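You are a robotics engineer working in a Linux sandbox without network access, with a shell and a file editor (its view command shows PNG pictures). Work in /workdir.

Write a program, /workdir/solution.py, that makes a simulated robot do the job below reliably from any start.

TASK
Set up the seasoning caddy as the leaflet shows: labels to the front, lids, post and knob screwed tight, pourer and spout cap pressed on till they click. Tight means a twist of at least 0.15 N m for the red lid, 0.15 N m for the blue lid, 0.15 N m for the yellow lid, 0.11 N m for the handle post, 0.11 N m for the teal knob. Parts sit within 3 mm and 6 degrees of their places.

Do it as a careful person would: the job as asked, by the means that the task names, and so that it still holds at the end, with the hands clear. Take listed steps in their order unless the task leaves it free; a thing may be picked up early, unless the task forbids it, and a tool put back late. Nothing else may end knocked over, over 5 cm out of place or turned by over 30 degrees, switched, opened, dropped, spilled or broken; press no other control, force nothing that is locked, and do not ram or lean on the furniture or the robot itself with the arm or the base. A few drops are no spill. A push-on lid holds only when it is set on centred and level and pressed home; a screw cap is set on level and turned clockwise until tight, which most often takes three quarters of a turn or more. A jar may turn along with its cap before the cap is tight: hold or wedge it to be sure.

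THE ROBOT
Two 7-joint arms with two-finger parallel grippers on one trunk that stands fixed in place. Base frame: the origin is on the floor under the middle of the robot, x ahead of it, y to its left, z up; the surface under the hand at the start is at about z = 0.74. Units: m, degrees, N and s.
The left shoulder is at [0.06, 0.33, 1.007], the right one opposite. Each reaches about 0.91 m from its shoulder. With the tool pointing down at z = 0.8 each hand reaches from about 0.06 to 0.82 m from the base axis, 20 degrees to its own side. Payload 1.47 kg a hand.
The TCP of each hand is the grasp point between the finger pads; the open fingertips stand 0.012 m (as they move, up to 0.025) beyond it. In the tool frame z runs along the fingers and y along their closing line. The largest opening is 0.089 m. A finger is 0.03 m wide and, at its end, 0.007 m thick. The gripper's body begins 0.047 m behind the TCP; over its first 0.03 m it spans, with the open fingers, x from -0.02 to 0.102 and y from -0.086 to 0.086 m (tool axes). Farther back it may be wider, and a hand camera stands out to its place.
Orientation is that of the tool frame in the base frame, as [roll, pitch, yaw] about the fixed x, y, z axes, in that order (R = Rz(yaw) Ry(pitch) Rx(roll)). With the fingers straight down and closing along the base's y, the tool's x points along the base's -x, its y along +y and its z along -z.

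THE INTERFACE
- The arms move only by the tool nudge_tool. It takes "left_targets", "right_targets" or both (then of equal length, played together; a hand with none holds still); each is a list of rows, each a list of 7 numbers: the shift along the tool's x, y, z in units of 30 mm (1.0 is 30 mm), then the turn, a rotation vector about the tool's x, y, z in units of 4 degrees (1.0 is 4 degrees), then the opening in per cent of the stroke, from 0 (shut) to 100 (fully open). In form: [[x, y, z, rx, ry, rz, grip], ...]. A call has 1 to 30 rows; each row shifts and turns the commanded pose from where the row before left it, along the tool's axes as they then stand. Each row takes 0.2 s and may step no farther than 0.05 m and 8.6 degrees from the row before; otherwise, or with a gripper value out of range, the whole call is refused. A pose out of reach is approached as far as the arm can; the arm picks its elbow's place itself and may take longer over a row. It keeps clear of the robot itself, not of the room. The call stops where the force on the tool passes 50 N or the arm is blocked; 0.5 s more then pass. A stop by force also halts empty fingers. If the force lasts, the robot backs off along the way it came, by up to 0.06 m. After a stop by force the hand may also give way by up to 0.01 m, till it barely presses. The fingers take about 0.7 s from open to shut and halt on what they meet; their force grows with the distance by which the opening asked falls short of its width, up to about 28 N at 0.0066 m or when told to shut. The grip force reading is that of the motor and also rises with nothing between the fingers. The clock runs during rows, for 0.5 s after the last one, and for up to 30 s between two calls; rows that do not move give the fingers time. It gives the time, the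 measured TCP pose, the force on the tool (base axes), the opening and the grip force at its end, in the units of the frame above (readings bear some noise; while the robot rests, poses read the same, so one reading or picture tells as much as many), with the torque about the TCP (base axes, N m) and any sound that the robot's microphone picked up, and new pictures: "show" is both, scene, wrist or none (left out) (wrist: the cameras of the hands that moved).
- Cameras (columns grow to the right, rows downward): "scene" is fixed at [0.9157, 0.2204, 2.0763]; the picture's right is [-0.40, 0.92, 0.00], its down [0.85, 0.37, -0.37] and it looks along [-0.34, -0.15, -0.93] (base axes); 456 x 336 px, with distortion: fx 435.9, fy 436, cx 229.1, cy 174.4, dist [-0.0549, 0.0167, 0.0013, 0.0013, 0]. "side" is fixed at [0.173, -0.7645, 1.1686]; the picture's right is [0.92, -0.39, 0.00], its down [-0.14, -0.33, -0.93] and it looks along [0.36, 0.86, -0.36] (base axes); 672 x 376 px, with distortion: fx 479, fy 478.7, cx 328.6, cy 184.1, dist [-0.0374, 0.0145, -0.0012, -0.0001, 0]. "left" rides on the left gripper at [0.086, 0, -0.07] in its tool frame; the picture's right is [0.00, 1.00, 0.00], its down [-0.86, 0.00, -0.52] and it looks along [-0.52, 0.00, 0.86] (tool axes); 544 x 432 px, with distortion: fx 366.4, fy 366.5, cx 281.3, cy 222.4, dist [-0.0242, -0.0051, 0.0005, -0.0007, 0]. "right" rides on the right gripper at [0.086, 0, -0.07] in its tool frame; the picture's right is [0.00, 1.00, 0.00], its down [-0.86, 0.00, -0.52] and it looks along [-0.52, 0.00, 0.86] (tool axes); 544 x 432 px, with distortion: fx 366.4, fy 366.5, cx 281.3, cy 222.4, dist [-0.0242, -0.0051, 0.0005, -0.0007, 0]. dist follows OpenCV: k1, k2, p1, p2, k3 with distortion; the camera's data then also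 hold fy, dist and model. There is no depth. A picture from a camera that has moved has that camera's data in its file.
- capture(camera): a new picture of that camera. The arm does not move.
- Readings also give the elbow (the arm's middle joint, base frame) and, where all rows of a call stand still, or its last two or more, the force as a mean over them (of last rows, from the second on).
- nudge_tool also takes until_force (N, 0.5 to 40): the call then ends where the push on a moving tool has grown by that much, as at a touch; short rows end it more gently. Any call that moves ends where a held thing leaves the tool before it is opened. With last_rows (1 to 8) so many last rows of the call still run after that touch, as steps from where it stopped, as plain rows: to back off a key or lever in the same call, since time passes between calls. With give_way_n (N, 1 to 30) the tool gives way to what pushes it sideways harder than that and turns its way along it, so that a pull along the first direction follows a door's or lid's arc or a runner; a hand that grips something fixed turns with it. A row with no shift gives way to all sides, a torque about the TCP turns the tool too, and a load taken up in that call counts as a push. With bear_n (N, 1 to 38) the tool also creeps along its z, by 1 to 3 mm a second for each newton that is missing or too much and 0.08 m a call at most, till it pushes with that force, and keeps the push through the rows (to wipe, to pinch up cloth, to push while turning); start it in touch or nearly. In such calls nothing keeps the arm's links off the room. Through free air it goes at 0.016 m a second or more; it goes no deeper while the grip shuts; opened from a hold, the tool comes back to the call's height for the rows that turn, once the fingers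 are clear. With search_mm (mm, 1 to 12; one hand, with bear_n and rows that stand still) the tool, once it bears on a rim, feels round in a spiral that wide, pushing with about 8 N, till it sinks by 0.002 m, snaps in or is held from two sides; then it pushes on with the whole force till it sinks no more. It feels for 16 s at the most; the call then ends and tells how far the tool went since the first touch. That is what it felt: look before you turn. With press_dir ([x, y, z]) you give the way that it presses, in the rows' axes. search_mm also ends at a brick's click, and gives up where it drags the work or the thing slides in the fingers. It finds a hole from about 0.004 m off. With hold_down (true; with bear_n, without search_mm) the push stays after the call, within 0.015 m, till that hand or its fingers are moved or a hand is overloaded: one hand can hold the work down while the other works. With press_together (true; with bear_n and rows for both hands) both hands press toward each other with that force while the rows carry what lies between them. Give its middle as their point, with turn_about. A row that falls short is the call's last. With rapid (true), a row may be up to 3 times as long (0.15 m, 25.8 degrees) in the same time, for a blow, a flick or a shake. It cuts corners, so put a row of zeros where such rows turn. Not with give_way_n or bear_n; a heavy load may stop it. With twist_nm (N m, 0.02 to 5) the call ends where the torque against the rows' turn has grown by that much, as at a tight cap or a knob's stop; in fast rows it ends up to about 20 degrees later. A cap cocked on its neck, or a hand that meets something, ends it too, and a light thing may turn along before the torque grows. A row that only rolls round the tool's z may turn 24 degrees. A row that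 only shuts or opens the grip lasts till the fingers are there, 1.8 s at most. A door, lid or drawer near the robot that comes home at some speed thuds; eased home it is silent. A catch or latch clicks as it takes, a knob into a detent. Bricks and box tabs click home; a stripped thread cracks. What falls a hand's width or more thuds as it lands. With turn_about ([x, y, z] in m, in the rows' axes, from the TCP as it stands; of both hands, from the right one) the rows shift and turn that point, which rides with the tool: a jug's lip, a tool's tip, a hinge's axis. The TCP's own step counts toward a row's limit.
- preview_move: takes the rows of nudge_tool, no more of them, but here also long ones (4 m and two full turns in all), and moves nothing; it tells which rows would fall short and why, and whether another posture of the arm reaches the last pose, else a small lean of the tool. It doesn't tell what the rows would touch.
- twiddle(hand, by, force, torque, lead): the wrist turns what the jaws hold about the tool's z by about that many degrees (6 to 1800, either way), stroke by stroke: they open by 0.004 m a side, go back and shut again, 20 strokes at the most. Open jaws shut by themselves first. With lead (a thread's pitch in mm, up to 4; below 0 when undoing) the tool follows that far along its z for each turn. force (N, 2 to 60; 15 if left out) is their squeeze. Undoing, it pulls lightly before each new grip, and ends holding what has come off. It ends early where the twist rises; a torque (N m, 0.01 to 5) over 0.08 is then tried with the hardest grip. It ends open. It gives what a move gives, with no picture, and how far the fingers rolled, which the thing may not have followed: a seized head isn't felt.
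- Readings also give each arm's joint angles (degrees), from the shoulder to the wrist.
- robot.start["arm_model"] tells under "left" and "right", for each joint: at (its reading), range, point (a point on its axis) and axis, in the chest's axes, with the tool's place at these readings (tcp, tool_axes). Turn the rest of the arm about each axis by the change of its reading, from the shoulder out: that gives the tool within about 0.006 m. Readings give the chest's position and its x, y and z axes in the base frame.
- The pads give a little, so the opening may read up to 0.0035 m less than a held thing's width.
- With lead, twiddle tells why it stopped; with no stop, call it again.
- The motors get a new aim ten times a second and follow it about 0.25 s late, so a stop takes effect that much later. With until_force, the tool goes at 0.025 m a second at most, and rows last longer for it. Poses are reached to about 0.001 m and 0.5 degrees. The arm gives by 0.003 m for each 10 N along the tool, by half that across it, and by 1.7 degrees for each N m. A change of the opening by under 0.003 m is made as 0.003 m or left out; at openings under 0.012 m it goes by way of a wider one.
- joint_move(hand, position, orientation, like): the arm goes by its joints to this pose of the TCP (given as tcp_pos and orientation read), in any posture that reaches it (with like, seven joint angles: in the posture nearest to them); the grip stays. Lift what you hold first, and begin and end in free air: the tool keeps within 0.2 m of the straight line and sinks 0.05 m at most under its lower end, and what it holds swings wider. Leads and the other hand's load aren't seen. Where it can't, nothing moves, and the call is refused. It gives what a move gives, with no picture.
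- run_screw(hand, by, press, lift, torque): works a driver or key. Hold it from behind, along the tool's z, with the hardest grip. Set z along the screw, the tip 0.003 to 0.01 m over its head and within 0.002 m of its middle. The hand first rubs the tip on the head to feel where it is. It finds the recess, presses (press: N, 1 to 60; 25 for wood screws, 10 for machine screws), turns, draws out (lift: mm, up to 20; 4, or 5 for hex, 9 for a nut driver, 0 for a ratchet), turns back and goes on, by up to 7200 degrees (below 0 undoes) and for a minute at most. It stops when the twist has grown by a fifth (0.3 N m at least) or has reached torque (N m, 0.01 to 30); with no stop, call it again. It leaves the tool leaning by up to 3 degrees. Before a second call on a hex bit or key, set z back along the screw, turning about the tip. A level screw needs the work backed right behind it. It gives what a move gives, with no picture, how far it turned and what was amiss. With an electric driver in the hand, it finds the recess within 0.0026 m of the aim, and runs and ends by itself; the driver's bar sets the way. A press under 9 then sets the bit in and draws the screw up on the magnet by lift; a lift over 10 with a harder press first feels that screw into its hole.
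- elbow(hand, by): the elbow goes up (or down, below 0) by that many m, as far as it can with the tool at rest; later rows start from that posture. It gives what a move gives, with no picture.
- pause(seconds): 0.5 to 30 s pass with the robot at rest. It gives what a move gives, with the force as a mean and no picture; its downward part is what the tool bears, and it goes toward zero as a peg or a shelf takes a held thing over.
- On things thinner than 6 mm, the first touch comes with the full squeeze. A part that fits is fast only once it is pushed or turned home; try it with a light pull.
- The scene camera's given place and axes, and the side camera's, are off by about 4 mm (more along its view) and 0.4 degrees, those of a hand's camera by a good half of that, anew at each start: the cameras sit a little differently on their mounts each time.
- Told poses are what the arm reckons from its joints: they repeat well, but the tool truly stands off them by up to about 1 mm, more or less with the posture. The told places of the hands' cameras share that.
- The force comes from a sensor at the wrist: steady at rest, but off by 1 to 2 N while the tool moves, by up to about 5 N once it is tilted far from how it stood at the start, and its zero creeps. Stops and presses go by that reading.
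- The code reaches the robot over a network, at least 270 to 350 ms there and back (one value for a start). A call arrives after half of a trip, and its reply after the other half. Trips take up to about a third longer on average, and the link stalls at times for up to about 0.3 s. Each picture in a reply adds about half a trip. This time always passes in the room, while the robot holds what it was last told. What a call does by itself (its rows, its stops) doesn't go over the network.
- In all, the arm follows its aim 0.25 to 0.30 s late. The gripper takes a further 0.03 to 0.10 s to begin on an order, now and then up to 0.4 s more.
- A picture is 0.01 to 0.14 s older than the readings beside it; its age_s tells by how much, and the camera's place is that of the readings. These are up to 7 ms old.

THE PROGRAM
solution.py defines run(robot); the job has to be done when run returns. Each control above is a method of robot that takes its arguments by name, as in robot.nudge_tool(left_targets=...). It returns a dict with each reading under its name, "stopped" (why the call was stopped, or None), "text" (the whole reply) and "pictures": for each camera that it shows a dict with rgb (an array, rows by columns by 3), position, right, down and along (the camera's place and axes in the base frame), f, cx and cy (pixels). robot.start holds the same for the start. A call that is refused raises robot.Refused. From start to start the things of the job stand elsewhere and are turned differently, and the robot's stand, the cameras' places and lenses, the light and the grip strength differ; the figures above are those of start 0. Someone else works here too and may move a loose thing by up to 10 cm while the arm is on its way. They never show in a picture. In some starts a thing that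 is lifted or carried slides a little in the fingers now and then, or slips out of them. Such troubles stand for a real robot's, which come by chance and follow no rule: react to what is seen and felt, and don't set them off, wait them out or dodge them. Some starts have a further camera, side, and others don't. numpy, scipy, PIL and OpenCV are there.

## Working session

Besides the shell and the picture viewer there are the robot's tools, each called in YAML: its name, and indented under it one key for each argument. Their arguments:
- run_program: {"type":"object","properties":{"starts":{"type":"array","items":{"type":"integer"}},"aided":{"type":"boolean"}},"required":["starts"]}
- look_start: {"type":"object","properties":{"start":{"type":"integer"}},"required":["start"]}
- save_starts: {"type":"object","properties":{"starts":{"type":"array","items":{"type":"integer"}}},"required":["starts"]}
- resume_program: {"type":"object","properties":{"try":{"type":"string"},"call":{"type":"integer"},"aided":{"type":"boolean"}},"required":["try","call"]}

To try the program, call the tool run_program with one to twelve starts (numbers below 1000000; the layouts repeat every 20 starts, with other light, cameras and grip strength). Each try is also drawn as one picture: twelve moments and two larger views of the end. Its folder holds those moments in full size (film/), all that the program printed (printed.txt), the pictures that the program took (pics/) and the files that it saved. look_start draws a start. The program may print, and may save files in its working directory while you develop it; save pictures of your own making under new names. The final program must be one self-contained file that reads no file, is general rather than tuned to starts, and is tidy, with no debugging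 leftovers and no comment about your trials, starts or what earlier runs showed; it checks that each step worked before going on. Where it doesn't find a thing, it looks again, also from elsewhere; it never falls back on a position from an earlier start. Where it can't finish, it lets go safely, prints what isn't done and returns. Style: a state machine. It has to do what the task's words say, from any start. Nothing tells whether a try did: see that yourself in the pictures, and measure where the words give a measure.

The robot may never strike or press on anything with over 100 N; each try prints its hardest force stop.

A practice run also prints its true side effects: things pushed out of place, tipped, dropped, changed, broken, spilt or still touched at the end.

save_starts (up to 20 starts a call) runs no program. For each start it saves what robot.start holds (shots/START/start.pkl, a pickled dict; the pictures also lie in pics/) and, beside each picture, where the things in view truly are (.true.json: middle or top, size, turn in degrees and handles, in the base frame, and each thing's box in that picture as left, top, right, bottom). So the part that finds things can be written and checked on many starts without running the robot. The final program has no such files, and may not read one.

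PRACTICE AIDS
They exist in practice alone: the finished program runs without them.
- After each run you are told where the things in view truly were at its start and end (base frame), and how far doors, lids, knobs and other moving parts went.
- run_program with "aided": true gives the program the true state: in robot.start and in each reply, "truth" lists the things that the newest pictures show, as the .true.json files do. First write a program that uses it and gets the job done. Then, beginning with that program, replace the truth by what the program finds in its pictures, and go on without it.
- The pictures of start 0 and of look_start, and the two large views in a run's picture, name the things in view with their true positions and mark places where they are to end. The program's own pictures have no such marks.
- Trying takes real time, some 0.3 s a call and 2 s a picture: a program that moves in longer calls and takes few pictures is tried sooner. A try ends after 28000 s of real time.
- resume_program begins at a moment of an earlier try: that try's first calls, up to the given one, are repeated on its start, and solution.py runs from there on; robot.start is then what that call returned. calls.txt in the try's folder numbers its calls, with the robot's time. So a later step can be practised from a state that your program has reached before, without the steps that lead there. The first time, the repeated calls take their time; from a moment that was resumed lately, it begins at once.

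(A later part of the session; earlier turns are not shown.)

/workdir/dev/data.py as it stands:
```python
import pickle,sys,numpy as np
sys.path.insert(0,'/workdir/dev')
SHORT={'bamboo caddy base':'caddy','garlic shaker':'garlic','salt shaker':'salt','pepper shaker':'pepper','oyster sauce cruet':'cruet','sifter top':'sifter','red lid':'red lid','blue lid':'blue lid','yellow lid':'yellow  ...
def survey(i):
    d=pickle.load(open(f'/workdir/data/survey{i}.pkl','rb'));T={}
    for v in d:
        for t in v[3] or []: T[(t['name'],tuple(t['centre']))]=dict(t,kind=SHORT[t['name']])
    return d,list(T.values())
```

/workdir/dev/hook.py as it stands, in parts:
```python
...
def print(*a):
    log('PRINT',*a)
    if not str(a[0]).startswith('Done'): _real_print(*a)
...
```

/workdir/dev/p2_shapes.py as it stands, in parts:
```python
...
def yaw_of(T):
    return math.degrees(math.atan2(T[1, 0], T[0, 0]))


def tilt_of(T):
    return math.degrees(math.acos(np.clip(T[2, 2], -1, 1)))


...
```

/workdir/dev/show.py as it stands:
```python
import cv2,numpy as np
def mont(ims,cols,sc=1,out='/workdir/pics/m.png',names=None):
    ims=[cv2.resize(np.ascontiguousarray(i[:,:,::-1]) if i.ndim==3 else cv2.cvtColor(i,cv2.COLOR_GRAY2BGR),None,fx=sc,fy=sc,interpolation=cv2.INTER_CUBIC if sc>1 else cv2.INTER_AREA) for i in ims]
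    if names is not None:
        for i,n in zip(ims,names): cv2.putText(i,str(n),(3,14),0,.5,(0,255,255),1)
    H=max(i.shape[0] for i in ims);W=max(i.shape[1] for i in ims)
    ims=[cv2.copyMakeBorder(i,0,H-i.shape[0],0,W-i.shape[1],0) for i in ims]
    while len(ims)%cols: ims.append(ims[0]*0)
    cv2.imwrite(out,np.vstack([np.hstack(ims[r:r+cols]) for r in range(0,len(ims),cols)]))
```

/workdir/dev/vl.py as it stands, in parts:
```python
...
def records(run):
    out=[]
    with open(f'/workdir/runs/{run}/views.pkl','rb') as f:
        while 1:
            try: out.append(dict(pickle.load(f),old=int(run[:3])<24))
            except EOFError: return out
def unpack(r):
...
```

```bash
cd /workdir; cat dev/p7_body.py
```

```text
class Trouble(Exception):
    """A move didn't go as it should."""


class Refusal(Trouble):
    """The robot would not make a move."""


class Body:
    """The robot's two arms: their latest readings, and the simple things that they do."""

    def __init__(self, robot):
        self.robot, self.state = robot, robot.start
        self.arms = {hand: Arm(robot.start, hand) for hand in HANDS}
        self.grips = {hand: 100 * min(1.0, self.opening(hand) / WIDE) for hand in HANDS}
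        self.cameras = {hand: Camera(robot.start["pictures"][hand], self.tool(hand)) for hand in HANDS}
        self.homes = {hand: self.home_joints(hand) for hand in HANDS}
        self.heard = ""

    def home_joints(self, hand):
        q, lean = self.arms[hand].postures(HOMES[hand][:3, 3], HOMES[hand][:3, :3])
        return q[np.argmin(np.abs(lean) + np.abs(q[:, [0, 2, 4]]).sum(axis=1) / 10)]

    def tool(self, hand):
        R = Rotation.from_euler("xyz", self.state[f"{hand}_orientation"], degrees=True).as_matrix()
        return pose(self.state[f"{hand}_tcp_pos"], R)

    def joints(self, hand):
        return np.array(self.state[f"{hand}_joint angles"], float)

    def is_home(self, hand):
        return np.abs(self.tool(hand) - HOMES[hand]).max() < 0.03

    def opening(self, hand):
        return self.state[f"{hand}_opening"]

    def force(self, hand):
        return np.array(self.state[f"{hand}_ft_force"])

    def twist(self, hand):
        return self.state[f"{hand}_moment"][2]

    def call(self, control, **arguments):
        """Gives why the call was stopped, or an empty text."""
        try:
            self.state = getattr(self.robot, control)(**arguments)
        except self.robot.Refused as refusal:
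            raise Refusal(f"{control} was refused: {refusal}") from refusal
        self.heard += "".join(line for line in self.state["text"].splitlines() if line.startswith("heard"))
        return self.state["stopped"] or ""

    def nudge(self, hand, moves, **options):
        """Plays rows of shifts (m) and turns (radians) along the tool's axes. Gives why they were stopped."""
        rows = [[*(move[:3] / 0.03).tolist(), *(np.degrees(move[3:]) / 4).tolist(), self.grips[hand]] for move in moves]
        for first in range(0, len(rows), 30):
            stopped = self.call("nudge_tool", **{f"{hand}_targets": rows[first:first + 30]}, **options)
            if stopped:
                return stopped
        return ""

    def hold_still(self, hand, rows, **options):
        return self.nudge(hand, np.zeros((rows, 6)), **options)

    def follow(self, hand, poses, **options):
        steps = [np.linalg.solve(a, b) for a, b in zip([self.tool(hand)] + poses, poses)]
        return self.nudge(hand, [np.r_[T[:3, 3], rotvec(T[:3, :3])] for T in steps], **options)

    def glide(self, hand, corners, step=0.02):
        """Goes straight through these tool poses, halting briefly at each, and makes up for a miss at the end."""
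        for _ in range(3):
            poses, last = [], self.tool(hand)
            for corner in corners:
                if np.abs(corner - last).max() > 2e-4:
                    poses, last = poses + between(last, corner, step) + [corner], corner
            stopped, corners = self.follow(hand, poses), corners[-1:]
            miss = np.linalg.norm((self.tool(hand) - last)[:3, 3])
            if stopped or miss < 0.0012:
                break
        if stopped or miss > 0.005:
            raise Trouble(stopped or "the hand fell short of its aim")

    def swing(self, hand, q):
        """Goes to a posture by the joints, and tells whether the robot found a way."""
        tool = self.arms[hand].tool_at(q)
        angles = Rotation.from_matrix(tool[:3, :3]).as_euler("xyz", degrees=True)
        try:
            stopped = self.call("joint_move", hand=hand, position=tool[:3, 3].tolist(), orientation=angles.tolist(),
                                like=q.tolist())
        except Refusal:
            return False
        if stopped:
            raise Trouble(stopped)
        return True

    def lower(self, hand, depth, gently_from=0.0, force=4.0):
        """Goes straight down by `depth`, slowly from some depth on, and tells whether a touch ended it."""
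        start = self.tool(hand)
        slow, end = raised(start, -np.clip(gently_from, 0, depth)), raised(start, -depth)
        stopped = self.follow(hand, between(start, slow, 0.005) + between(slow, end, 0.002), until_force=force)
        if stopped and "as much as was asked" not in stopped:
            raise Trouble(stopped)
        return bool(stopped)

    def insert(self, hand, end, depth, inside):
        """Goes down to a pose that lies `depth` inside a seat. Gives the height that is left.

        Where it sticks at more than `inside`, it is on the rim, and feels for the way in."""
        down = (-end[2, :3]).tolist()

        def height():
            return (self.tool(hand) - end)[2, 3]

        self.lower(hand, height() + 0.003, height() - depth - 0.003, 5)
        for _ in range(3):
            before = height()
            if before < 0.0015:
                break
            self.hold_still(hand, 5, bear_n=7, give_way_n=2, press_dir=down)
            if height() > before - 0.001:
                if height() > inside:
                    self.hold_still(hand, 3, bear_n=10, search_mm=5, press_dir=down)
                if height() > before - 0.002:
                    break
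        return height()

    def twiddle(self, hand, degrees, pitch):
        """Turns what is between the fingers by strokes. Gives whether a rising twist ended it, and how far it went."""
        stopped = self.call("twiddle", hand=hand, by=degrees, force=28, torque=0.25, lead=math.copysign(pitch, degrees))
        self.grips[hand] = 100 * min(1.0, self.opening(hand) / WIDE)
        return "twist" in stopped, abs(self.state["fingers rolled"])

    def set_opening(self, hand, opening):
        grip = 100 * min(1.0, opening / WIDE)
        if abs(grip - self.grips[hand]) > 0.5 or abs(opening - self.opening(hand)) > 0.003:
            self.grips[hand] = grip
            self.hold_still(hand, 1)

    def look(self, hand):
        self.hold_still(hand, 1, show="wrist")
        return View(self.state["pictures"][hand], self.tool(hand), self.opening(hand), self.cameras[hand])


class Pilot:
    """Takes one arm at a time, with what its hand holds, along the planner's ways."""

    # Where each camera looks on a tour of the table: x, y, and the hand's yaw and pitch.
    TOURS = {"right": ((0.35, -0.18, 0, 8), (0.62, -0.18, 0, 20), (0.48, -0.22, 90, 15), (0.48, -0.05, -80, 5),
                       (0.26, -0.4, 0, 0)),
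             "left": ((0.48, 0.1, -80, 15), (0.5, 0.4, -90, -5), (0.62, 0.27, 0, 20), (0.35, 0.25, 0, 8),
                      (0.45, 0.24, 20, -8), (0.48, 0.33, 80, 25))}

    def __init__(self, body, planner):
        self.body, self.planner = body, planner
        self.loads = dict.fromkeys(HANDS)

    def free_hands(self):
        return [hand for hand in HANDS if not self.loads[hand]]

    def rise(self, hand, by):
        """Goes straight up by that much, or by as much of it as the arm can."""
        for share in (1, 0.7, 0.45, 0.2):
            top = raised(self.body.tool(hand), share * by)
            if self.planner.glides(hand, self.body.joints(hand), [top]) is not None:
                self.body.glide(hand, [top])
                return

    def set_out(self, hand, q, opening=None):
        """Goes to the top of the way to a posture. Gives the corners down from there, or None if there is no way."""
        body, load = self.body, self.loads[hand]
        route = self.planner.route(hand, body.joints(hand), q, opening or body.opening(hand), load)
        if not route:
            return None
        if q is not body.homes[hand]:
            self.park(other_hand(hand))
        up, halts, down = route
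        body.glide(hand, up)
        if opening:
            body.set_opening(hand, opening)
        return down if all(body.swing(hand, halt) or self.creep(hand, halt) for halt in halts) else None

    def creep(self, hand, q):
        """Goes to a posture in short stretches, by the joints or else along the tool's way. Tells if it got there."""
        body, start = self.body, self.body.joints(hand)
        for halt in np.linspace(start, q, 3 + int(np.abs(q - start).max() / 40))[1:]:
            if not body.swing(hand, halt):
                tool = body.arms[hand].tool_at(halt)
                if self.planner.glides(hand, body.joints(hand), [tool]) is None:
                    return False
                body.glide(hand, [tool])
        return True

    def travel(self, hand, q, opening=None):
        """Goes to a posture, and tells whether there was a way."""
        down = self.set_out(hand, q, opening)
        if down:
            self.body.glide(hand, down)
        if self.loads[hand]:
            thing, hold = self.loads[hand]
            thing.pose = self.body.tool(hand) @ hold
        return bool(down)

    def park(self, hand):
        if not self.body.is_home(hand) and not self.travel(hand, self.body.homes[hand]):
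            raise Trouble(f"the {hand} arm has no clear way back")

    def peek(self, target, eyes):
        """A list with a view of a point from one of these places, empty if no camera gets there."""
        for hand, stance in self.planner.lookouts(self.free_hands(), target, eyes)[:4]:
            if self.travel(hand, stance.q, WIDE):
                return [self.body.look(hand)]
        return []

    def overlook(self, point):
        """Views of the table round a point, from three sides."""
        target = point * [1, 1, 0] + TABLE * UP
        return [view for yaw in (180, 300, 60) for view in self.peek(
            target, [target + 0.35 * unit(UP + 0.3 * heading(yaw + by)) for by in (0, -45, 45)])]

    def tour(self, hand, shift=(0, 0)):
        """Views of a hand's side of the table."""
        views = []
        for x, y, yaw, pitch in self.TOURS[hand]:
            R = pointing_down(yaw, pitch)
            tool = pose([x + shift[0], y + shift[1], TABLE] - R @ (0.42 * unit([-0.364, 0, 1]) + CAMERA_PLACE), R)
            stance = self.planner.stance(hand, tool, WIDE, self.planner.scene.without())
            if stance and self.travel(hand, stance.q, WIDE):
                views.append(self.body.look(hand))
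        return views
```

```bash
cd /workdir; cat dev/p9_job.py
```

```text
class Job:
    """A state machine. Each state is a method that does one thing, checks it and gives the next state."""

    MOST_TRIES = 10
    TOUR_SHIFTS = ((0.1, 0.06), (-0.06, -0.07), (0.12, -0.1), (0, 0))

    def __init__(self, robot):
        self.body, self.scene = Body(robot), Scene()
        self.planner = Planner(self.body, self.scene)
        self.pilot = Pilot(self.body, self.planner)
        self.todo = leaflet()
        self.tours = self.troubles = 0
        # The part in work, the hand that works on it, and that hand's stance and opening for the next touch.
        self.part = self.hand = self.stance = self.opening = None
        # Where the part is to be set down if that isn't on its base, and where it was taken from.
        self.spot = self.origin = None
        # Its edges as they showed between the fingers, and the degrees by which it has been turned on its thread.
        self.edges, self.turned = None, 0.0
        # How often it has failed to go in since it was taken.
        self.misses = 0

    def run(self):
        state = self.survey
        while state:
            try:
                state = state()
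            except Trouble as trouble:
                print(f"Trouble in '{state.__name__}': {trouble}")
                self.troubles += 1
                state = self.recover if self.troubles < 25 else self.give_up

    @property
    def step(self):
        return next(step for step in self.todo if step.kind == self.part.kind)

    @property
    def base(self):
        return self.scene.of(self.step.base)[0]

    @property
    def hold(self):
        """The part's pose in the frame of the tool that holds it, or None."""
        load = self.pilot.loads.get(self.hand)
        return load and load[1]

    def goal(self):
        side = label_sides(self.part)[0] if self.part.kind in POCKETS else 0
        return self.base.pose @ self.step.place @ standing([0, 0, 0], -90 * side)

    def survey(self):
        """Tours the table with both cameras and finds the things on it."""
        views = []
        for hand in HANDS:
            self.pilot.park(hand)
        for hand in HANDS[::-1]:
            self.body.set_opening(hand, WIDE)
            views += self.body.cameras[hand].calibrate([self.body.look(hand)] + self.pilot.tour(hand))
        self.scene.measure_table(views)
        self.scene.find(views)
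        self.scene.verify(views)
        self.scene.fill(0.28)
        self.scene.carve(views)
        self.tours = 1
        return self.choose

    def choose(self):
        """Picks the next part in the leaflet's order; within one number, the one nearest to its place."""
        if not self.todo:
            return self.finish
        steps = [step for step in self.todo if step.number == self.todo[0].number]
        if self.scene.lost or {"caddy", *(step.kind for step in steps)} & set(self.scene.missing()):
            return self.search
        if self.part in self.scene.things and (self.hold is not None or self.part.base):
            self.step.tries += 1
        else:
            def effort(step, thing):
                place = self.scene.of(step.base)[0].pose @ step.place
                return step.tries + np.linalg.norm(thing.middle - place[:3, 3])

            step, self.part = min(((step, thing) for step in steps for thing in self.scene.of(step.kind)
                                   if thing.base is None), key=lambda pair: effort(*pair))
            self.todo.sort(key=lambda other: other is not step)
            step.tries += 1
        if self.step.tries > self.MOST_TRIES:
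            return self.give_up
        if self.hold is not None:
            return self.carry
        if self.part.base:
            return self.come_over if self.step.pitch or self.step.pressed else self.check
        return self.inspect

    def search(self):
        """Looks round the place where a thing was lost, or else over the whole table from new places."""
        if self.scene.lost:
            thing = self.scene.lost[0]
            views = self.pilot.overlook(thing.middle)
            self.scene.lost.remove(thing)
            if thing.kind == "caddy":
                self.scene.follow_caddy(thing, views)
            self.scene.verify(views, self.part if self.hold is not None else None)
            self.scene.find(views, thing.middle[:2] - 0.17, thing.middle[:2] + 0.17, toppled=True)
        elif self.tours > 2 * len(self.TOUR_SHIFTS):
            return self.give_up
        else:
            shift = self.TOUR_SHIFTS[self.tours % len(self.TOUR_SHIFTS) - 1]
            views = [view for hand in HANDS for view in self.pilot.tour(hand, shift)]
            self.tours += 1
            self.scene.verify(views)
            self.scene.find(views, toppled=True)
        self.scene.carve(views)
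        return self.choose

    def inspect(self):
        """Looks closely at what tells how the part rests and how it is turned."""
        part = self.part
        if not part.inspected:
            part.inspected = part.kind == "spoon" and not part.lies and self.look_at_bowl() or self.look_all_round()
            if not part.inspected:
                self.scene.lose(part)
        for side in label_sides(part) if part.kind in POCKETS and part.inspected else ():
            if len(label_sides(part)) > 1 and side in label_sides(part):
                self.look_for_label(side)
        return self.choose if self.scene.lost else self.plan

    def look_from(self, point, ways):
        """A list with a close view of a point on the part, from one of these directions."""
        views = self.pilot.peek(point, [point + far * unit(way) for way in ways for far in (0.15, 0.2)])
        self.scene.verify(views, self.part)
        return views

    def look_all_round(self):
        """Finds how the part rests by looks from above and aslant, and tells whether it is there at all."""
        part = self.part
        above = self.look_from(outward(part.pose, part.shape.wire[:, 2].max() * UP) if not part.lies else part.middle,
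                               [UP]) or self.look_from(part.middle, UP + 0.4 * heading(np.arange(0, 360, 60)))
        if above and self.scene.reorient(part, above) < UNSURE:
            return False
        sides = [part.pose[:3, 2], -part.pose[:3, 2]] if part.lies else heading(np.arange(0, 360, 60))
        views = above + self.look_from(part.middle, [UP + side for side in sides])
        if views and self.scene.reorient(part, views) < UNSURE:
            return False
        if views and part.kind in BORES and is_end_for_end(part, views[-1 if part.lies else 0]):
            part.pose = part.flipped()
            self.scene.refit(part, views)
        return part.kind != "spoon" or part.lies or self.look_at_bowl()

    def look_for_label(self, side):
        frame = side_of(self.part, side)
        ways = [unit([aside, -out, 1]) for out in (0.65, 0.95) for aside in (0, 0.45, -0.45)]
        eyes = [eye for eye in outward(frame, 0.26 * np.array(ways)) if not any(
            prism.hides(inward(thing.pose, eye), inward(thing.pose, frame[None, :3, 3] - 0.018 * UP), 0.012)[0]
            for thing in self.scene.without(self.part) for prism in thing.shape.solids)]
        views = self.pilot.peek(frame[:3, 3], eyes)
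        self.scene.verify(views)
        if self.part.base:
            read_label(self.part, views, self.scene.without(self.part))

    def look_at_bowl(self):
        """Takes the spoon's pose from a look from straight above, and tells whether that worked."""
        for view in self.look_from(outward(self.part.pose, 0.1 * UP), [UP]):
            T, support = sight_bowl(self.part, view)
            if support > 0.5:
                self.part.pose = T
                return True
        return False

    def plan(self):
        """Finds a way to take the part to its place, if need be by way of a free spot on the table."""
        part, step = self.part, self.step
        task = part, self.goal(), step.sunk, bool(step.pitch)
        unread = part.kind in POCKETS and len(label_sides(part)) > 1
        direct = None if unread else self.planner.transfer(*task)
        transfer = direct or self.planner.relay(*task)
        if not transfer:
            views = self.pilot.overlook(part.middle)
            self.scene.verify(views)
            self.scene.carve(views)
            raise Trouble(f"no way to take the {part.kind} to its place")
        self.hand, self.opening, self.stance = transfer.hand, transfer.opening, transfer.pick
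        self.spot = None if direct else transfer.goal
        return self.approach

    def come_over(self):
        """Finds a stance on the axis of a part that sits on its base, to screw it or to press it on."""
        part, options = self.part, []
        for hand in HANDS:
            if self.step.pressed:
                top = pose((part.shape.high[2] + fingertips(0)) * UP, pointing_down(0))
                tools = [part.pose @ standing([0, 0, 0], yaw) @ top for yaw in turns_of(part.kind)]
                found = [(WIDE / 2, stance) for stance in self.planner.stances(
                    hand, tools, 0, self.scene.without(part, part.base), (0.035, 0.02))]
            else:
                found = self.planner.picks(hand, part, grasps(part.kind)[0][1], turns_of(part.kind))
            options += [(stance.cost + self.body.is_home(hand), hand, opening, stance) for opening, stance in found]
        if not options:
            raise Trouble(f"no hand gets over the {part.kind}")
        _, self.hand, self.opening, self.stance = min(options, key=lambda option: option[0])
        return self.approach

    def approach(self):
        """Comes down to hover over the part, looking on the way, and lines the hand up with it."""
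        body, hand, part = self.body, self.hand, self.part
        kind, grasp = part.kind, np.linalg.solve(part.pose, self.stance.tool)
        down = self.pilot.set_out(hand, self.stance.q, self.opening)
        if not down:
            raise Trouble(f"no clear way to the {kind}")
        for corners in ([], down):
            body.glide(hand, corners)
            view = body.look(hand)
            self.scene.verify([view])
            if self.scene.lost or part.kind != kind:
                return self.recover
        if self.scene.refit(part, [view]) < UNSURE and not part.base:
            self.scene.lose(part)
            return self.recover
        self.stance = self.stance._replace(tool=part.pose @ grasp)
        body.glide(hand, [raised(self.stance.tool, self.stance.rise)])
        if part.base and self.step.pressed:
            return self.press
        if body.lower(hand, self.stance.rise, self.stance.rise - 0.004) and (
                body.tool(hand) - self.stance.tool)[2, 3] > 0.002:
            raise Trouble(f"the fingers met something on their way down to the {kind}")
        return self.screw if part.base else self.grasp

    def is_gripped(self):
        return -0.005 < self.body.opening(self.hand) - width_of(self.part.kind) < 0.003

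    def grasp(self):
        """Shuts the fingers on the part and lifts it."""
        body, hand, part = self.body, self.hand, self.part
        body.set_opening(hand, 0)
        if not self.is_gripped():
            body.set_opening(hand, self.opening)
            part.inspected = False
            raise Trouble(f"the fingers don't have the {part.kind} by its width")
        view = body.look(hand)
        hold, self.origin, self.misses = np.linalg.solve(view.tool, part.pose), part.pose, 0
        hold[1, 3] -= outward(hold, GRIPS[part.kind][1] / 1000 * UP)[1]
        self.edges = imprint(part.shape, view.tool @ hold, view, self.scene.without(part))
        self.pilot.loads[hand] = part, hold
        body.glide(hand, [raised(view.tool, self.stance.rise)], 0.01)
        return self.carry

    def measure_hold(self, view):
        """Sees whether the part has slid in the fingers, by its edges as they showed when it was taken.

        Gives how far it has moved since the last look."""
        part, axis = self.part, view.tool[:3, 1]
        if not self.is_gripped():
            raise Trouble(f"the {part.kind} has left the fingers")
        part.pose = before = view.tool @ self.hold
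        slides = np.array([[*UP, 0, 0, 0], [*np.cross(axis, UP), 0, 0, 0],
                           [*np.cross(axis, (before - view.tool)[:3, 3]), *axis]])
        needed = None
        for free in ((0.0003, 0.0003, 0.002), (0.016, 0.0005, 0.005), (0.016, 0.008, 0.2)) if self.edges else ():
            T, support = fit(lambda at: [Outline(view, at, *self.edges)], before, slides * np.array(free)[:, None])
            if needed is None or support > needed:
                part.pose, needed = T if needed else before, max(0.38, 1.2 * support + 0.05)
        self.pilot.loads[self.hand] = part, np.linalg.solve(view.tool, part.pose)
        if part.kind in POCKETS:
            read_label(part, [view], self.scene.without(part))
        return np.linalg.norm(outward(part.pose, part.shape.wire) - outward(before, part.shape.wire), axis=1).max()

    def carry(self):
        """Takes the part to hover over its place or, if it can't go there as it is held, over the table."""
        first = [self.spot] if self.spot is not None or self.misses < 2 else []
        spots = self.planner.rests(self.part, yaw_of(self.goal()))
        for spot in itertools.chain(first, spots, [self.origin, raised(self.origin, 0.008)]):
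            goal, sunk = (self.goal(), self.step.sunk) if spot is None else (spot, 0.0)
            for stance in self.planner.places(self.hand, self.part, self.hold, goal, sunk)[:3]:
                if self.pilot.travel(self.hand, stance.q):
                    self.stance, self.spot = stance, spot
                    return self.seat if spot is None else self.set_down
        raise Trouble(f"no way on with the {self.part.kind}")

    def set_down(self):
        """Lowers the part till it stands on the table, and lets go."""
        body, hand, part = self.body, self.hand, self.part
        if self.measure_hold(body.look(hand)) > 0.003:
            return self.carry
        body.lower(hand, self.stance.rise + 0.006, self.stance.rise - 0.006)
        part.pose = pose([*(body.tool(hand) @ self.hold)[:2, 3], self.spot[2, 3]], self.spot[:3, :3])
        part.inspected = not self.misses and part.kind != "spoon"
        self.let_go()
        self.scene.verify([body.look(hand)], None if part.inspected else part)
        return self.choose

    def let_go(self):
        self.body.set_opening(self.hand, width_of(self.part.kind) + PLAY)
        self.pilot.loads[self.hand] = None
        top = outward(self.part.pose, self.part.shape.wire)[:, 2].max()
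        tips = outward(self.body.tool(self.hand), gripper(self.body.opening(self.hand)).wire)[:, 2].min()
        self.pilot.rise(self.hand, top - tips + 0.03)

    def seat(self):
        """Lines the part up with its base by one picture of both, and sets it in."""
        body, hand, part, step, base = self.body, self.hand, self.part, self.step, self.base
        place = np.linalg.solve(base.pose, self.stance.tool @ self.hold)
        view = body.look(hand)
        slid = self.measure_hold(view)
        self.scene.verify([view], part)
        if self.scene.lost:
            return self.recover
        if slid > 0.003:
            return self.carry
        if base.base:
            self.scene.refit(self.scene.top_of(base), [view], 0.004)
        tool = base.pose @ place @ np.linalg.inv(self.hold)
        body.glide(hand, [raised(tool, self.stance.rise)])
        body.heard = ""
        depth = step.sunk - step.rest
        inside = max(0.0035, 0.45 * depth)
        if body.insert(hand, raised(tool, step.rest), depth, inside) > inside:
            self.measure_hold(body.look(hand))
            if (body.tool(hand) @ self.hold - self.goal())[2, 3] > step.rest + inside:
                self.misses += 1
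                raise Trouble(f"the {part.kind} doesn't go into the {base.kind}")
        part.base, part.pose, self.turned = base, raised(self.goal(), step.rest), 0.0
        if step.pitch and self.hold[2, 2] < -math.cos(math.radians(2.5)) and abs(self.hold[0, 3]) < 0.002:
            self.pilot.loads[hand] = None
            return self.screw
        self.let_go()
        if step.pressed and "snap" in body.heard:
            return self.tick_off
        return self.come_over if step.pitch or step.pressed else self.check

    def screw(self):
        """Turns the part clockwise till it stops. One that stops at once sits askew on its thread."""
        for _ in range(4):
            stopped, turned = self.body.twiddle(self.hand, 1080, self.step.pitch)
            self.turned += turned
            if stopped:
                return self.tighten if self.turned > 200 else self.unscrew
        self.part.base, self.part.pose = None, raised(self.goal(), self.step.rest)
        raise Trouble(f"the {self.part.kind} turns without getting tight")

    def tighten(self):
        """Twists on in small steps, reading the torque at rest, till it is well above what is asked."""
        body, hand, wanted = self.body, self.hand, self.step.torque
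        tool = body.tool(hand)
        if self.planner.glides(hand, body.joints(hand), [tool @ standing([0, 0, 0], 30)]) is None:
            body.glide(hand, [tool @ standing([0, 0, 0], -35)])
        idle, torque, turned = body.twist(hand), 0.0, 0.0
        body.set_opening(hand, 0)
        while torque < wanted and turned < 30:
            degrees = np.clip((wanted - torque) / 0.25, 0.4, 1.3)
            body.nudge(hand, np.radians([[0, 0, 0, 0, 0, degrees], [0] * 6, [0] * 6]))
            torque, turned = max(torque, body.twist(hand) - idle), turned + degrees
        self.part.pose = self.goal()
        self.let_go()
        if torque < 0.65 * wanted:
            raise Trouble(f"the {self.part.kind} took only {torque:.2f} N m")
        return self.tick_off

    def press(self):
        """Presses on the part's top with the shut fingertips, harder and harder, till it clicks."""
        body, hand = self.body, self.hand
        body.set_opening(hand, 0)
        body.heard = ""
        if not body.lower(hand, self.stance.rise + 0.006, self.stance.rise - 0.006):
            raise Trouble(f"the fingertips don't meet the {self.part.kind}")
        for force in (15, 22, 30, 38):
            if "snap" not in body.heard:
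                body.hold_still(hand, 8, bear_n=force, give_way_n=2)
        if "snap" not in body.heard:
            body.follow(hand, between(body.tool(hand), raised(body.tool(hand), -0.016), 0.001), until_force=40)
        self.pilot.rise(hand, 0.045)
        body.set_opening(hand, WIDE / 2)
        if "snap" not in body.heard and self.step.tries < 3:
            raise Trouble(f"the {self.part.kind} didn't click")
        return self.tick_off if "snap" in body.heard else self.check

    def is_in_place(self, views):
        part = self.part
        if self.base.kind == "caddy":
            self.scene.refit(self.base, views, 0.003)
        part.pose = self.goal()
        return bool(views) and self.scene.refit(part, views, 0.003) > SURE

    def check(self):
        """Looks whether the part sits in its place, and turned as it should be."""
        part, base, right = self.part, self.base, True
        eyes = part.middle + 0.2 * unit(UP + 0.5 * heading(np.arange(0, 360, 60)))
        if not (self.look_at_bowl() if part.kind == "spoon" else self.is_in_place([self.body.look(self.hand)])
                or self.is_in_place(self.pilot.peek(part.middle, eyes))):
            part.base = None
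            self.scene.lose(part)
            raise Trouble(f"the {part.kind} isn't on the {base.kind}")
        if part.kind in POCKETS:
            side = label_sides(part)[0]
            if part.bars[side] < 0.15:
                self.look_for_label(side)
            right = label_sides(part)[0] == side
        if part.kind == "spoon":
            right = abs(wrap(yaw_of(part.pose) - yaw_of(base.pose))) < 4
        if right:
            return self.tick_off
        print(f"The {part.kind} is turned the wrong way, so it is taken out again.")
        part.base = None
        return self.choose

    def tick_off(self):
        print(f"Done: {self.step.name}.")
        self.part.pose = self.part.pose if self.part.kind in POCKETS else self.goal()
        self.todo.remove(self.step)
        self.part = None
        return self.choose

    def unscrew(self):
        """Frees a part that has jammed on its thread, to set it on anew."""
        self.body.twiddle(self.hand, -self.turned - 120, self.step.pitch)
        self.part.base, self.part.pose, self.spot = None, raised(self.goal(), self.step.rest), None
        self.step.tries += 1
        return self.grasp if self.step.tries <= self.MOST_TRIES else self.recover

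    def recover(self):
        """Notes a part that has left the fingers, and takes the hand up out of the way."""
        if self.tours == 0:
            return self.survey
        if self.hold is not None:
            self.body.hold_still(self.hand, 4)
            self.part.pose = self.body.tool(self.hand) @ self.hold
            if not self.is_gripped():
                self.pilot.loads[self.hand] = None
                self.scene.lose(self.part)
        for hand in HANDS:
            if not self.body.is_home(hand):
                if not self.pilot.loads[hand] and self.body.grips[hand] == 0 and self.body.opening(hand) > 0.005:
                    self.body.set_opening(hand, self.body.opening(hand) + PLAY)
                self.pilot.rise(hand, np.clip(TABLE + 0.22 - self.body.tool(hand)[2, 3], 0.02, 0.08))
        return self.choose

    def give_up(self):
        """Sets down what is held, where that can be done, and says what is left."""
        try:
            if self.hold is not None:
                self.spot = self.origin
                while self.carry() == self.set_down and self.set_down() == self.carry:
                    pass
        except Trouble as trouble:
            print(f"Could not set the {self.part.kind} down: {trouble}")
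        return self.finish

    def finish(self):
        """Takes both hands out of the way, and reports."""
        for hand in HANDS:
            try:
                self.pilot.park(hand)
            except Trouble as trouble:
                print(f"The {hand} hand stays where it is: {trouble}")
        print("Not done: " + ", ".join(step.name for step in self.todo) + "." if self.todo else "The caddy is set up.")


def run(robot):
    Job(robot).run()
```

```bash
cd /workdir; cat dev/hook.py dev/lg.sh dev/vl.py dev/ed.py; ls dev; ls runs | tail -30
```

```text
import pickle, sys, time as _time, traceback
_SHORT={'bamboo caddy base':'caddy','garlic shaker':'garlic','salt shaker':'salt','pepper shaker':'pepper','oyster sauce cruet':'cruet','sifter top':'sifter','red lid':'red lid','blue lid':'blue lid','yellow lid':'yellow lid','green pourer':'pourer','black spout cap':'cap','handle post':'post','teal knob':'knob','teal spice spoon':'spoon'}
_LOG=open('log.txt','w',buffering=1);_J=[None];_N=[0];_ST=['']
_real_print=print
def log(*a): _real_print('%4d %6.0f'%(_N[0],_J[0].body.state['time'] if _J[0] else 0),*a,file=_LOG)
def print(*a):
    log('PRINT',*a)
    if not str(a[0]).startswith('Done'): _real_print(*a)
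def _snap(J):
    S=J.scene;T=S.things
    return dict(n=_N[0],front=S.front,wall=S.wall,relief=S.relief.astype(np.int8),
      things=[(t.kind,t.pose,T.index(t.base) if t.base else None,t.inspected,t.bars,t.sights,t.label_hue,t.mouth) for t in T],
      todo=[(s.name,s.tries) for s in J.todo],cams={h:(c.mount,c.hue) for h,c in J.body.cameras.items()},grips=dict(J.body.grips))
_call=Body.call
def _c(self,control,**a):
    try: r=_call(self,control,**a)
    except Refusal as e:
        log('    REFUSED',str(e)[:90],'from',self.joints(a['hand']).round() if 'hand' in a else '','to',np.round(a.get('like',0)));raise
    _N[0]+=1
    h=a.get('hand') or ('left' if 'left_targets' in a else 'right')
    extra=[l for l in self.state['text'].splitlines() if l.startswith(('heard','fingers rolled'))]
    if control=='joint_move':
        m=np.abs(self.joints(h)-a['like']).max()
        if m>6: extra.append('miss %.0f'%m)
    o={k:v for k,v in a.items() if k in('until_force','bear_n','search_mm','by')}
    if r or extra or o: log('   ',control,o,r[:70],extra,'z %.4f op %.4f F %s Mz %.2f'%(self.tool(h)[2,3],self.opening(h),np.round(self.force(h),0),self.twist(h)))
    return r
Body.call=_c
_look=Body.look
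def _l(self,hand):
    v=_look(self,hand);J=_J[0];T=J.scene.things
    tr=[dict(t,kind=_SHORT.get(t['name'],t['name'])) for t in self.state.get('truth') or []]
    p=dict(v.picture);p['rgb']=cv2.imencode('.png',p['rgb'])[1]
    pickle.dump(dict(n=_N[0],state=_ST[0],hand=hand,picture=p,tool=v.tool,opening=v.opening,truth=tr,part=T.index(J.part) if J.part in T else None,hold=J.hold,snap=_snap(J)),_VIEWS);_VIEWS.flush()
    _J.append(tr);return v
Body.look=_l
_VIEWS=open('views.pkl','wb')
_follow=Body.follow
def _f(self,hand,poses,**o):
    r=_follow(self,hand,poses,**o)
    if poses and not r and np.linalg.norm((self.tool(hand)-poses[-1])[:3,3])>.0012: log('    MISS',np.round((self.tool(hand)-poses[-1])[:3,3]*1e3,1))
    return r
Body.follow=_f
def _err(t):
    c=[x for x in (_J[-1] if len(_J)>1 else []) if x['kind']==t.kind]
    if not c: return ''
    x=min(c,key=lambda x:np.linalg.norm(t.middle-x['centre']))
    return 'err %s tilt %.1f/%.1f dyaw %.1f'%(np.round((t.middle-x['centre'])*1e3,1),tilt_of(t.pose),x['tilt'],wrap(yaw_of(t.pose)-x['yaw'],90 if t.kind in POCKETS else PERIODS.get(t.kind,1e-3)))
_refit=Scene.refit
def _r(self,t,views,shift=.006):
    p=t.pose;s=_refit(self,t,views,shift);J=_J[0]
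    if s<SURE or t is J.part or (J.part and J.part.kind in [x.kind for x in J.todo] and t.kind==J.step.base) or np.abs(t.pose-p)[:3,3].max()>.003: log('    refit',t.kind,'%.2f'%s,'shown %.2f'%agreement(t.shape,t.pose,views,self.without(t))[1],'moved',np.round((t.pose-p)[:2,3]*1e3,1),_err(t))
    return s
Scene.refit=_r
_ro=Scene.reorient
def _o(self,t,views):
    s=_ro(self,t,views);log('    reorient',t.kind,len(views),'%.2f'%s,'axis %.0f'%math.degrees(math.atan2(*t.pose[[1,0],2])),_err(t),[x['yaw'] for x in _J[-1] if x['kind']==t.kind]);return s
Scene.reorient=_o
_mh=Job.measure_hold
def _m(self,view):
    r=_mh(self,view);log('    hold off %.1f'%(r*1e3),'x %.1f z %.1f'%tuple(self.hold[[0,2],3]*1e3),_err(self.part));return r
Job.measure_hold=_m
_tw=Body.twist
def _t(self,hand):
    r=_tw(self,hand)
    if _ST[0]=='tighten' and sys._getframe(1).f_code.co_name=='tighten': _TQ.append(r)
    return r
Body.twist=_t;_TQ=[]
def _wrap(name):
    f=getattr(Job,name)
    @functools.wraps(f)
    def g(self):
        if _TQ: log('    torques',np.round(_TQ,2));_TQ.clear()
        _ST[0]=name;log(name,self.part.kind if self.part else '',self.hand or '',*(['tilt %.0f yaw %.0f q'%(180-tilt_of(self.stance.tool),yaw_of(self.stance.tool)),self.stance.q.round()] if name in('approach','seat','set_down') else []))
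        if name=='choose' and self.part is None:
            pickle.dump(_snap(self),open('snap%03d.pkl'%_N[0],'wb'))
            if STOP and not any(s.kind==STOP for s in self.todo): return None
        return f(self)
    setattr(Job,name,g)
for _n in 'survey choose search inspect plan come_over approach grasp carry set_down seat screw tighten press check tick_off unscrew recover give_up finish'.split():
    if hasattr(Job,_n): _wrap(_n)
def run(robot):
    np.set_printoptions(suppress=True,linewidth=200)
    if SNAP:
        import base64,zlib
        s,start=pickle.loads(zlib.decompress(base64.b64decode(SNAP)));now=robot.start
        class R:
            def __getattr__(_,k): return getattr(robot,k)
        r=R();r.start={**start,**{k:v for k,v in now.items() if k not in('pictures','arm_model')}}
        J=_J[0]=Job(r);S=J.scene;_N[0]=s['n'];S.front,S.wall,S.relief=s['front'],s['wall'],s['relief'].astype(int)
        S.things=[Thing(t[0],t[1]) for t in s['things']]
        for t,x in zip(S.things,s['things']): t.base=None if x[2] is None else S.things[x[2]];t.inspected,t.bars,t.sights,t.label_hue,t.mouth=x[3:]
        S.carve([]);J.todo=[st for n,_ in s['todo'] for st in leaflet() if st.name==n];J.body.grips=s['grips'];J.tours=1
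        for h,c in J.body.cameras.items(): c.mount,c.hue=s['cams'][h]
        J.survey=J.choose
    else:
        J=_J[0]=Job(robot);st={k:v for k,v in robot.start.items() if k not in('pictures','truth')}
        st['pictures']={h:{k:v for k,v in robot.start['pictures'][h].items() if k!='rgb'} for h in HANDS}
        pickle.dump(st,open('start.pkl','wb'))
    try: J.run()
    except Exception: log(traceback.format_exc());_real_print(traceback.format_exc()[-700:])
#!/bin/bash
# lg.sh RUN FROM TO [grep-v pattern]
awk -v a=$2 -v b=$3 '$1>=a && $1<=b' /workdir/runs/$1/log.txt | grep -v "${4:-XXXX}" | sed -E 's/stopped in row ([0-9]+) \((left|right) hand\)/row \1/; s/the force on the tool changed by as muc/touch/; s/nudge_tool //; s/ tilt 0.0\/0.0//; s/ dyaw -?0.0$//; s/  +/ /g; s/ \[\] / /; s/ Mz .*//' | cut -c1-150
exec(open('/workdir/dev/lib.py').read())
class Cam: pass
def records(run):
    out=[]
    with open(f'/workdir/runs/{run}/views.pkl','rb') as f:
        while 1:
            try: out.append(dict(pickle.load(f),old=int(run[:3])<24))
            except EOFError: return out
def unpack(r):
    c=Cam();c.mount,c.hue=r['snap']['cams'][r['hand']]
    if r.get('old'): c.mount=pose([-.00105,0,0])@c.mount
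    p=dict(r['picture']);p['rgb']=cv2.imdecode(p['rgb'],1)
    v=View(p,r['tool'],r['opening'],c);s=r['snap'];S=Scene.__new__(Scene);S.decoys,S.lost,S.doubts=[],[],[]
    S.front,S.wall,S.relief=s['front'],s['wall'],s['relief'].astype(int)
    S.things=[Thing(t[0],t[1]) for t in s['things']]
    for t,x in zip(S.things,s['things']): t.base=None if x[2] is None else S.things[x[2]];t.inspected,t.bars,t.sights,t.label_hue,t.mouth=x[3:]
    part=None if r['part'] is None else S.things[r['part']]
    if r['hold'] is not None: part.pose=r['tool']@r['hold']
    return v,S,part
def rec(run,n): return [r for r in records(run) if r['n']==n][0]
def sub(p,a,b,n=1):
    p='/workdir/dev/'+p;s=open(p).read();assert s.count(a)>=1,(p,a);open(p,'w').write(s.replace(a,b) if n==0 else s.replace(a,b,n))
def between_(p,a,b,new):
    p='/workdir/dev/'+p;s=open(p).read();i=s.index(a);j=s.index(b,i+1) if b else len(s);open(p,'w').write(s[:i]+new+s[j:])
base0.py
cadfit.py
cands.py
data.py
dims.py
dims2.py
ed.py
ex.py
fingers.py
geo.py
holds.py
hook.py
kin0.py
lg.sh
lib.py
mkdata.py
mont.py
p1_kin.py
p2_shapes.py
p3_kinds.py
p4_vision.py
p5_scene.py
p6_plan.py
p7_body.py
p8_steps.py
p9_job.py
seats.py
show.py
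slides.py
sph.py
survey0.py
tfind.py
tplan.py
truth.py
vl.py
x1.py
019_start2
020_start0
020_start12
020_start5
021_start5
022_start5
023_start0
023_start12
023_start4
023_start5
024_start0
024_start1
024_start12
024_start2
024_start3
024_start4
024_start5
024_start7
025_start22
025_start26
025_start28
025_start29
025_start30
025_start31
025_start33
025_start34
025_start35
025_start36
025_start37
025_start38
```

```bash
cd /workdir; cat dev/lib.py; dev/lg.sh 025_start29 30 80 "refit" | head -70; sed -n 60,72p runs/025_start29/calls.txt | cut -c1-260
```

```text
import glob,sys,os
sys.path.insert(0,'/workdir/dev')
for f in sorted(glob.glob('/workdir/dev/p[0-9]_*.py')): exec(compile(open(f).read(),f,'exec'))
from data import *
from show import mont
np.set_printoptions(precision=2,suppress=True,linewidth=170)
def toolof(st,h): return pose(st[h+'_tcp_pos'],Rotation.from_euler('xyz',st[h+'_orientation'],degrees=True).as_matrix())
class TT:
    def __init__(s,kind,T): s.kind=s.name=kind;s.shape=SHAPES[kind];s.pose=T
def true_things(T):
    out=[]
    for t in T:
        c=np.array(t['centre'])
        if t['tilt']>45: P=pose(c,turn(UP,t['yaw'])@turn([0,1,0],90.))@pose([0,0,-t['size'][2]/2])
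        else: P=standing([c[0],c[1],t['foot_top_z'][0]],t['yaw'])
        out.append(TT(t['kind'],P));out[-1].t=t
    return out
NOM=pose([.086,0,-.07],Rotation.from_matrix(np.array([[0,1,0],[-.8557,0,-.5175],[-.5175,0,.8557]]).T).as_matrix())
def told(p): return pose(p['position'],Rotation.from_matrix(np.array([p['right'],p['down'],p['along']]).T).as_matrix())
def load_views(i):
    d,T=survey(i);V=[]
    for h in HANDS[::-1]:
        c=[Camera(p,toolof(st,h)) for g,p,st,_ in d if g==h][0];W=c.calibrate([View(p,toolof(st,h),st[h+'_opening'],c) for g,p,st,_ in d if g==h])
        for v in W: v.hand=h
        V+=W
    return V,true_things(T)
def fit_thing(t,V,TH,free,T=None):
    oth=[x for x in TH if x is not t]
    return fit(lambda T:outlines(t.shape,T,V,oth),t.pose if T is None else T,free)
def draw(v,things,sc=1,crop=None):
    im=cv2.resize(np.clip(v.image,0,255).astype(np.uint8),None,fx=sc,fy=sc,interpolation=cv2.INTER_CUBIC)
    for t in things:
      for o in outlines(t.shape,t.pose,[v],[x for x in things if x is not t]):
        for u in (o.uv+.5)*sc-.5: cv2.circle(im,(int(round(u[0])),int(round(u[1]))),0 if sc<3 else 1,(255,0,255),-1)
    if crop is not None:
        c=v.project(outward(crop[0].pose,crop[0].shape.middle))*sc
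        im=cv2.getRectSubPix(im,(crop[1],crop[1]),(float(c[0]),float(c[1])))
    return im
 57 94 choose 
 57 94 inspect garlic 
 68 138 MISS [ 41. -61.8 -0.1]
 69 139 MISS [ 41. -62.1 -0.2]
 70 140 MISS [ 41. -62.1 -0.2]
 70 140 PRINT Trouble in 'inspect': the hand fell short of its aim
 70 140 recover garlic 
 71 141 choose garlic 
 71 141 inspect pepper 
 71 141 plan pepper 
 71 141 approach pepper left tilt 10 yaw 131 q [ 13. -36. 10. 162. 1. 62. 151.]
 71 141 PRINT Trouble in 'approach': the right arm has no clear way back
 71 141 recover pepper left
 72 144 choose pepper left
 72 144 inspect salt left
 72 144 plan salt left
 72 144 approach salt left tilt 10 yaw -110 q [ 51. 17. -68. 126. 12. 42. -134.]
 72 144 PRINT Trouble in 'approach': the right arm has no clear way back
 72 144 recover salt left
 73 147 choose salt left
 73 147 inspect cruet left
 73 147 plan cruet left
 73 147 approach cruet left tilt 0 yaw 74 q [ -4. -30. 3. 156. 2. 54. 72.]
 73 147 PRINT Trouble in 'approach': the right arm has no clear way back
 73 147 recover cruet left
 74 149 choose cruet left
 74 149 inspect garlic left
 74 149 PRINT Trouble in 'inspect': the right arm has no clear way back
 74 149 recover garlic left
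 75 152 choose garlic left
 75 152 inspect pepper left
 75 152 plan pepper left
 75 152 approach pepper left tilt 10 yaw 131 q [ 13. -36. 10. 162. 1. 62. 151.]
 75 152 PRINT Trouble in 'approach': the right arm has no clear way back
 75 152 recover pepper left
 76 155 choose pepper left
 76 155 inspect salt left
 76 155 plan salt left
 76 155 approach salt left tilt 10 yaw -110 q [ 51. 17. -68. 126. 12. 42. -134.]
 76 155 PRINT Trouble in 'approach': the right arm has no clear way back
 76 155 recover salt left
 77 157 choose salt left
 77 157 inspect cruet left
 77 157 plan cruet left
 77 157 approach cruet left tilt 0 yaw 74 q [ -4. -30. 3. 156. 2. 54. 72.]
 77 157 PRINT Trouble in 'approach': the right arm has no clear way back
 77 157 recover cruet left
 78 159 choose cruet left
 78 159 inspect garlic left
 78 159 PRINT Trouble in 'inspect': the right arm has no clear way back
 78 159 recover garlic left
 79 162 choose garlic left
 79 162 inspect pepper left
 79 162 plan pepper left
 79 162 approach pepper left tilt 10 yaw 131 q [ 13. -36. 10. 162. 1. 62. 151.]
 79 162 PRINT Trouble in 'approach': the right arm has no clear way back
 79 162 recover pepper left
 80 165 choose pepper left
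 80 165 inspect salt left
 80 165 plan salt left
 80 165 approach salt left tilt 10 yaw -110 q [ 51. 17. -68. 126. 12. 42. -134.]
 80 165 PRINT Trouble in 'approach': the right arm has no clear way back
 80 165 recover salt left
60 123.0 s nudge_tool
61 124.1 s nudge_tool
62 127.2 s nudge_tool
63 129.5 s joint_move
64 130.8 s nudge_tool
65 132.0 s nudge_tool
66 134.2 s joint_move
67 136.1 s joint_move
68 137.5 s nudge_tool
69 138.6 s nudge_tool
70 139.7 s nudge_tool
71 141.2 s nudge_tool
72 144.1 s nudge_tool
```

```bash
cd /workdir; tail -25 runs/025_start28/log.txt | cut -c1-200
```

```text
  File "solution.py", line 2119, in run
    try: J.run()
         ~~~~~^^
  File "solution.py", line 1585, in run
    state = state()
  File "solution.py", line 2097, in g
    return f(self)
  File "solution.py", line 1660, in search
    self.scene.find(views, thing.middle[:2] - 0.17, thing.middle[:2] + 0.17, toppled=True)
    ~~~~~~~~~~~~~~~^^^^^^^^^^^^^^^^^^^^^^^^^^^^^^^^^^^^^^^^^^^^^^^^^^^^^^^^^^^^^^^^^^^^^^^
  File "solution.py", line 1029, in find
    pool = [sighting for kind in set(sought) for sighting in sightings(
                                                             ~~~~~~~~~^
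        kind, leans_of(kind) if toppled else (0, 90) if kind == "cap" else (0,), views, self.without(), low, high,
        ^^^^^^^^^^^^^^^^^^^^^^^^^^^^^^^^^^^^^^^^^^^^^^^^^^^^^^^^^^^^^^^^^^^^^^^^^^^^^^^^^^^^^^^^^^^^^^^^^^^^^^^^^^
        sought.count(kind) + 2)]
        ^^^^^^^^^^^^^^^^^^^^^^^
  File "solution.py", line 792, in sightings
    for likely, T in likely_places(kind, resting(kind, lean), views, others, low, high, count):
                     ~~~~~~~~~~~~~^^^^^^^^^^^^^^^^^^^^^^^^^^^^^^^^^^^^^^^^^^^^^^^^^^^^^^^^^^^^
  File "solution.py", line 728, in likely_places
    scores.append(score[margin:-margin, margin:-margin] / len(layers))
                  ~~~~~^^^^^^^^^^^^^^^^^^^^^^^^^^^^^^^^
TypeError: 'float' object is not subscriptable
```

```bash
cd /workdir; ls runs/025_start29 runs/025_start29/film | head -50; cat > /tmp/a.py <<'E'
exec(open('/workdir/dev/vl.py').read())
R=records('025_start29')
for r in R[:20]:
    print(r['n'],r['state'],r['hand'],r['tool'][:3,3],'yaw %.0f tilt %.0f'%(yaw_of(r['tool']),180-tilt_of(r['tool'])))
v,S,p=unpack(R[-1])
for t in S.things: print(t.kind,t.middle,t.bars,t.sights)
print(S.wall,S.front)
E
python3 /tmp/a.py; tail -3 runs/025_start29/printed.txt
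```

```text
runs/025_start29:
calls.txt
film
film.png
log.txt
pics
printed.txt
snap057.pkl
solution.py
start.pkl
views.pkl

runs/025_start29/film:
00_0s.png
01_13s.png
02_32s.png
03_42s.png
04_55s.png
05_73s.png
06_85s.png
07_127s.png
08_144s.png
09_163s.png
10_196s.png
11_209s.png
8 survey right [ 0.27 -0.45  1.08] yaw 0 tilt 1
12 survey right [ 0.36 -0.18  1.07] yaw -0 tilt 8
16 survey right [ 0.56 -0.18  1.06] yaw 0 tilt 20
21 survey right [ 0.48 -0.25  1.07] yaw 90 tilt 15
25 survey right [ 0.48 -0.08  1.07] yaw -80 tilt 5
29 survey right [ 0.32 -0.4   1.06] yaw 0 tilt 0
30 survey left [0.3  0.3  1.08] yaw 0 tilt 0
37 survey left [0.47 0.13 1.07] yaw -80 tilt 15
41 survey left [0.5  0.31 1.06] yaw -90 tilt 5
45 survey left [0.56 0.27 1.07] yaw 0 tilt 20
49 survey left [0.36 0.25 1.07] yaw 0 tilt 8
53 survey left [0.55 0.28 1.05] yaw 20 tilt 8
57 survey left [0.47 0.25 1.06] yaw 80 tilt 25
61 inspect left [0.34 0.39 0.93] yaw 81 tilt 25
caddy [0.48 0.08 0.77] [0. 0. 0. 0.] [0. 0. 0. 0.]
yellow lid [0.33 0.18 0.75] [0. 0. 0. 0.] [0. 0. 0. 0.]
sifter [ 0.26 -0.2   0.75] [0. 0. 0. 0.] [0. 0. 0. 0.]
knob [ 0.35 -0.17  0.76] [0. 0. 0. 0.] [0. 0. 0. 0.]
sifter [0.25 0.44 0.75] [0. 0. 0. 0.] [0. 0. 0. 0.]
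post [ 0.5  -0.19  0.81] [0. 0. 0. 0.] [0. 0. 0. 0.]
cap [ 0.29 -0.11  0.75] [0. 0. 0. 0.] [0. 0. 0. 0.]
red lid [ 0.28 -0.03  0.75] [0. 0. 0. 0.] [0. 0. 0. 0.]
sifter [0.34 0.06 0.75] [0. 0. 0. 0.] [0. 0. 0. 0.]
blue lid [0.27 0.04 0.75] [0. 0. 0. 0.] [0. 0. 0. 0.]
salt [0.53 0.48 0.78] [0.15 0.   0.   0.01] [0.31 0.   0.   0.56]
pourer [ 0.36 -0.05  0.76] [0. 0. 0. 0.] [0. 0. 0. 0.]
garlic [0.26 0.34 0.78] [0.02 0.   0.   0.  ] [0.57 0.   0.   0.  ]
spoon [ 0.34 -0.28  0.8 ] [0. 0. 0. 0.] [0. 0. 0. 0.]
pepper [0.28 0.26 0.78] [0.01 0.02 0.   0.  ] [0.76 0.61 0.   0.  ]
cruet [0.36 0.33 0.8 ] [0.02 0.   0.   0.01] [0.6  0.   0.   0.67]
0.5500000000000007 0.19700000000000004
Trouble in 'recover': the hand fell short of its aim
The right hand stays where it is: the right arm has no clear way back
Not done: garlic on the caddy, cruet on the caddy, salt on the caddy, pepper on the caddy, sifter on the garlic, sifter on the salt, sifter on the pepper, red lid on the garlic, blue lid on the salt, yellow lid on the pepper, pourer on the cruet, cap on the pourer, post on the caddy, knob on the post, spoon on the caddy.
```

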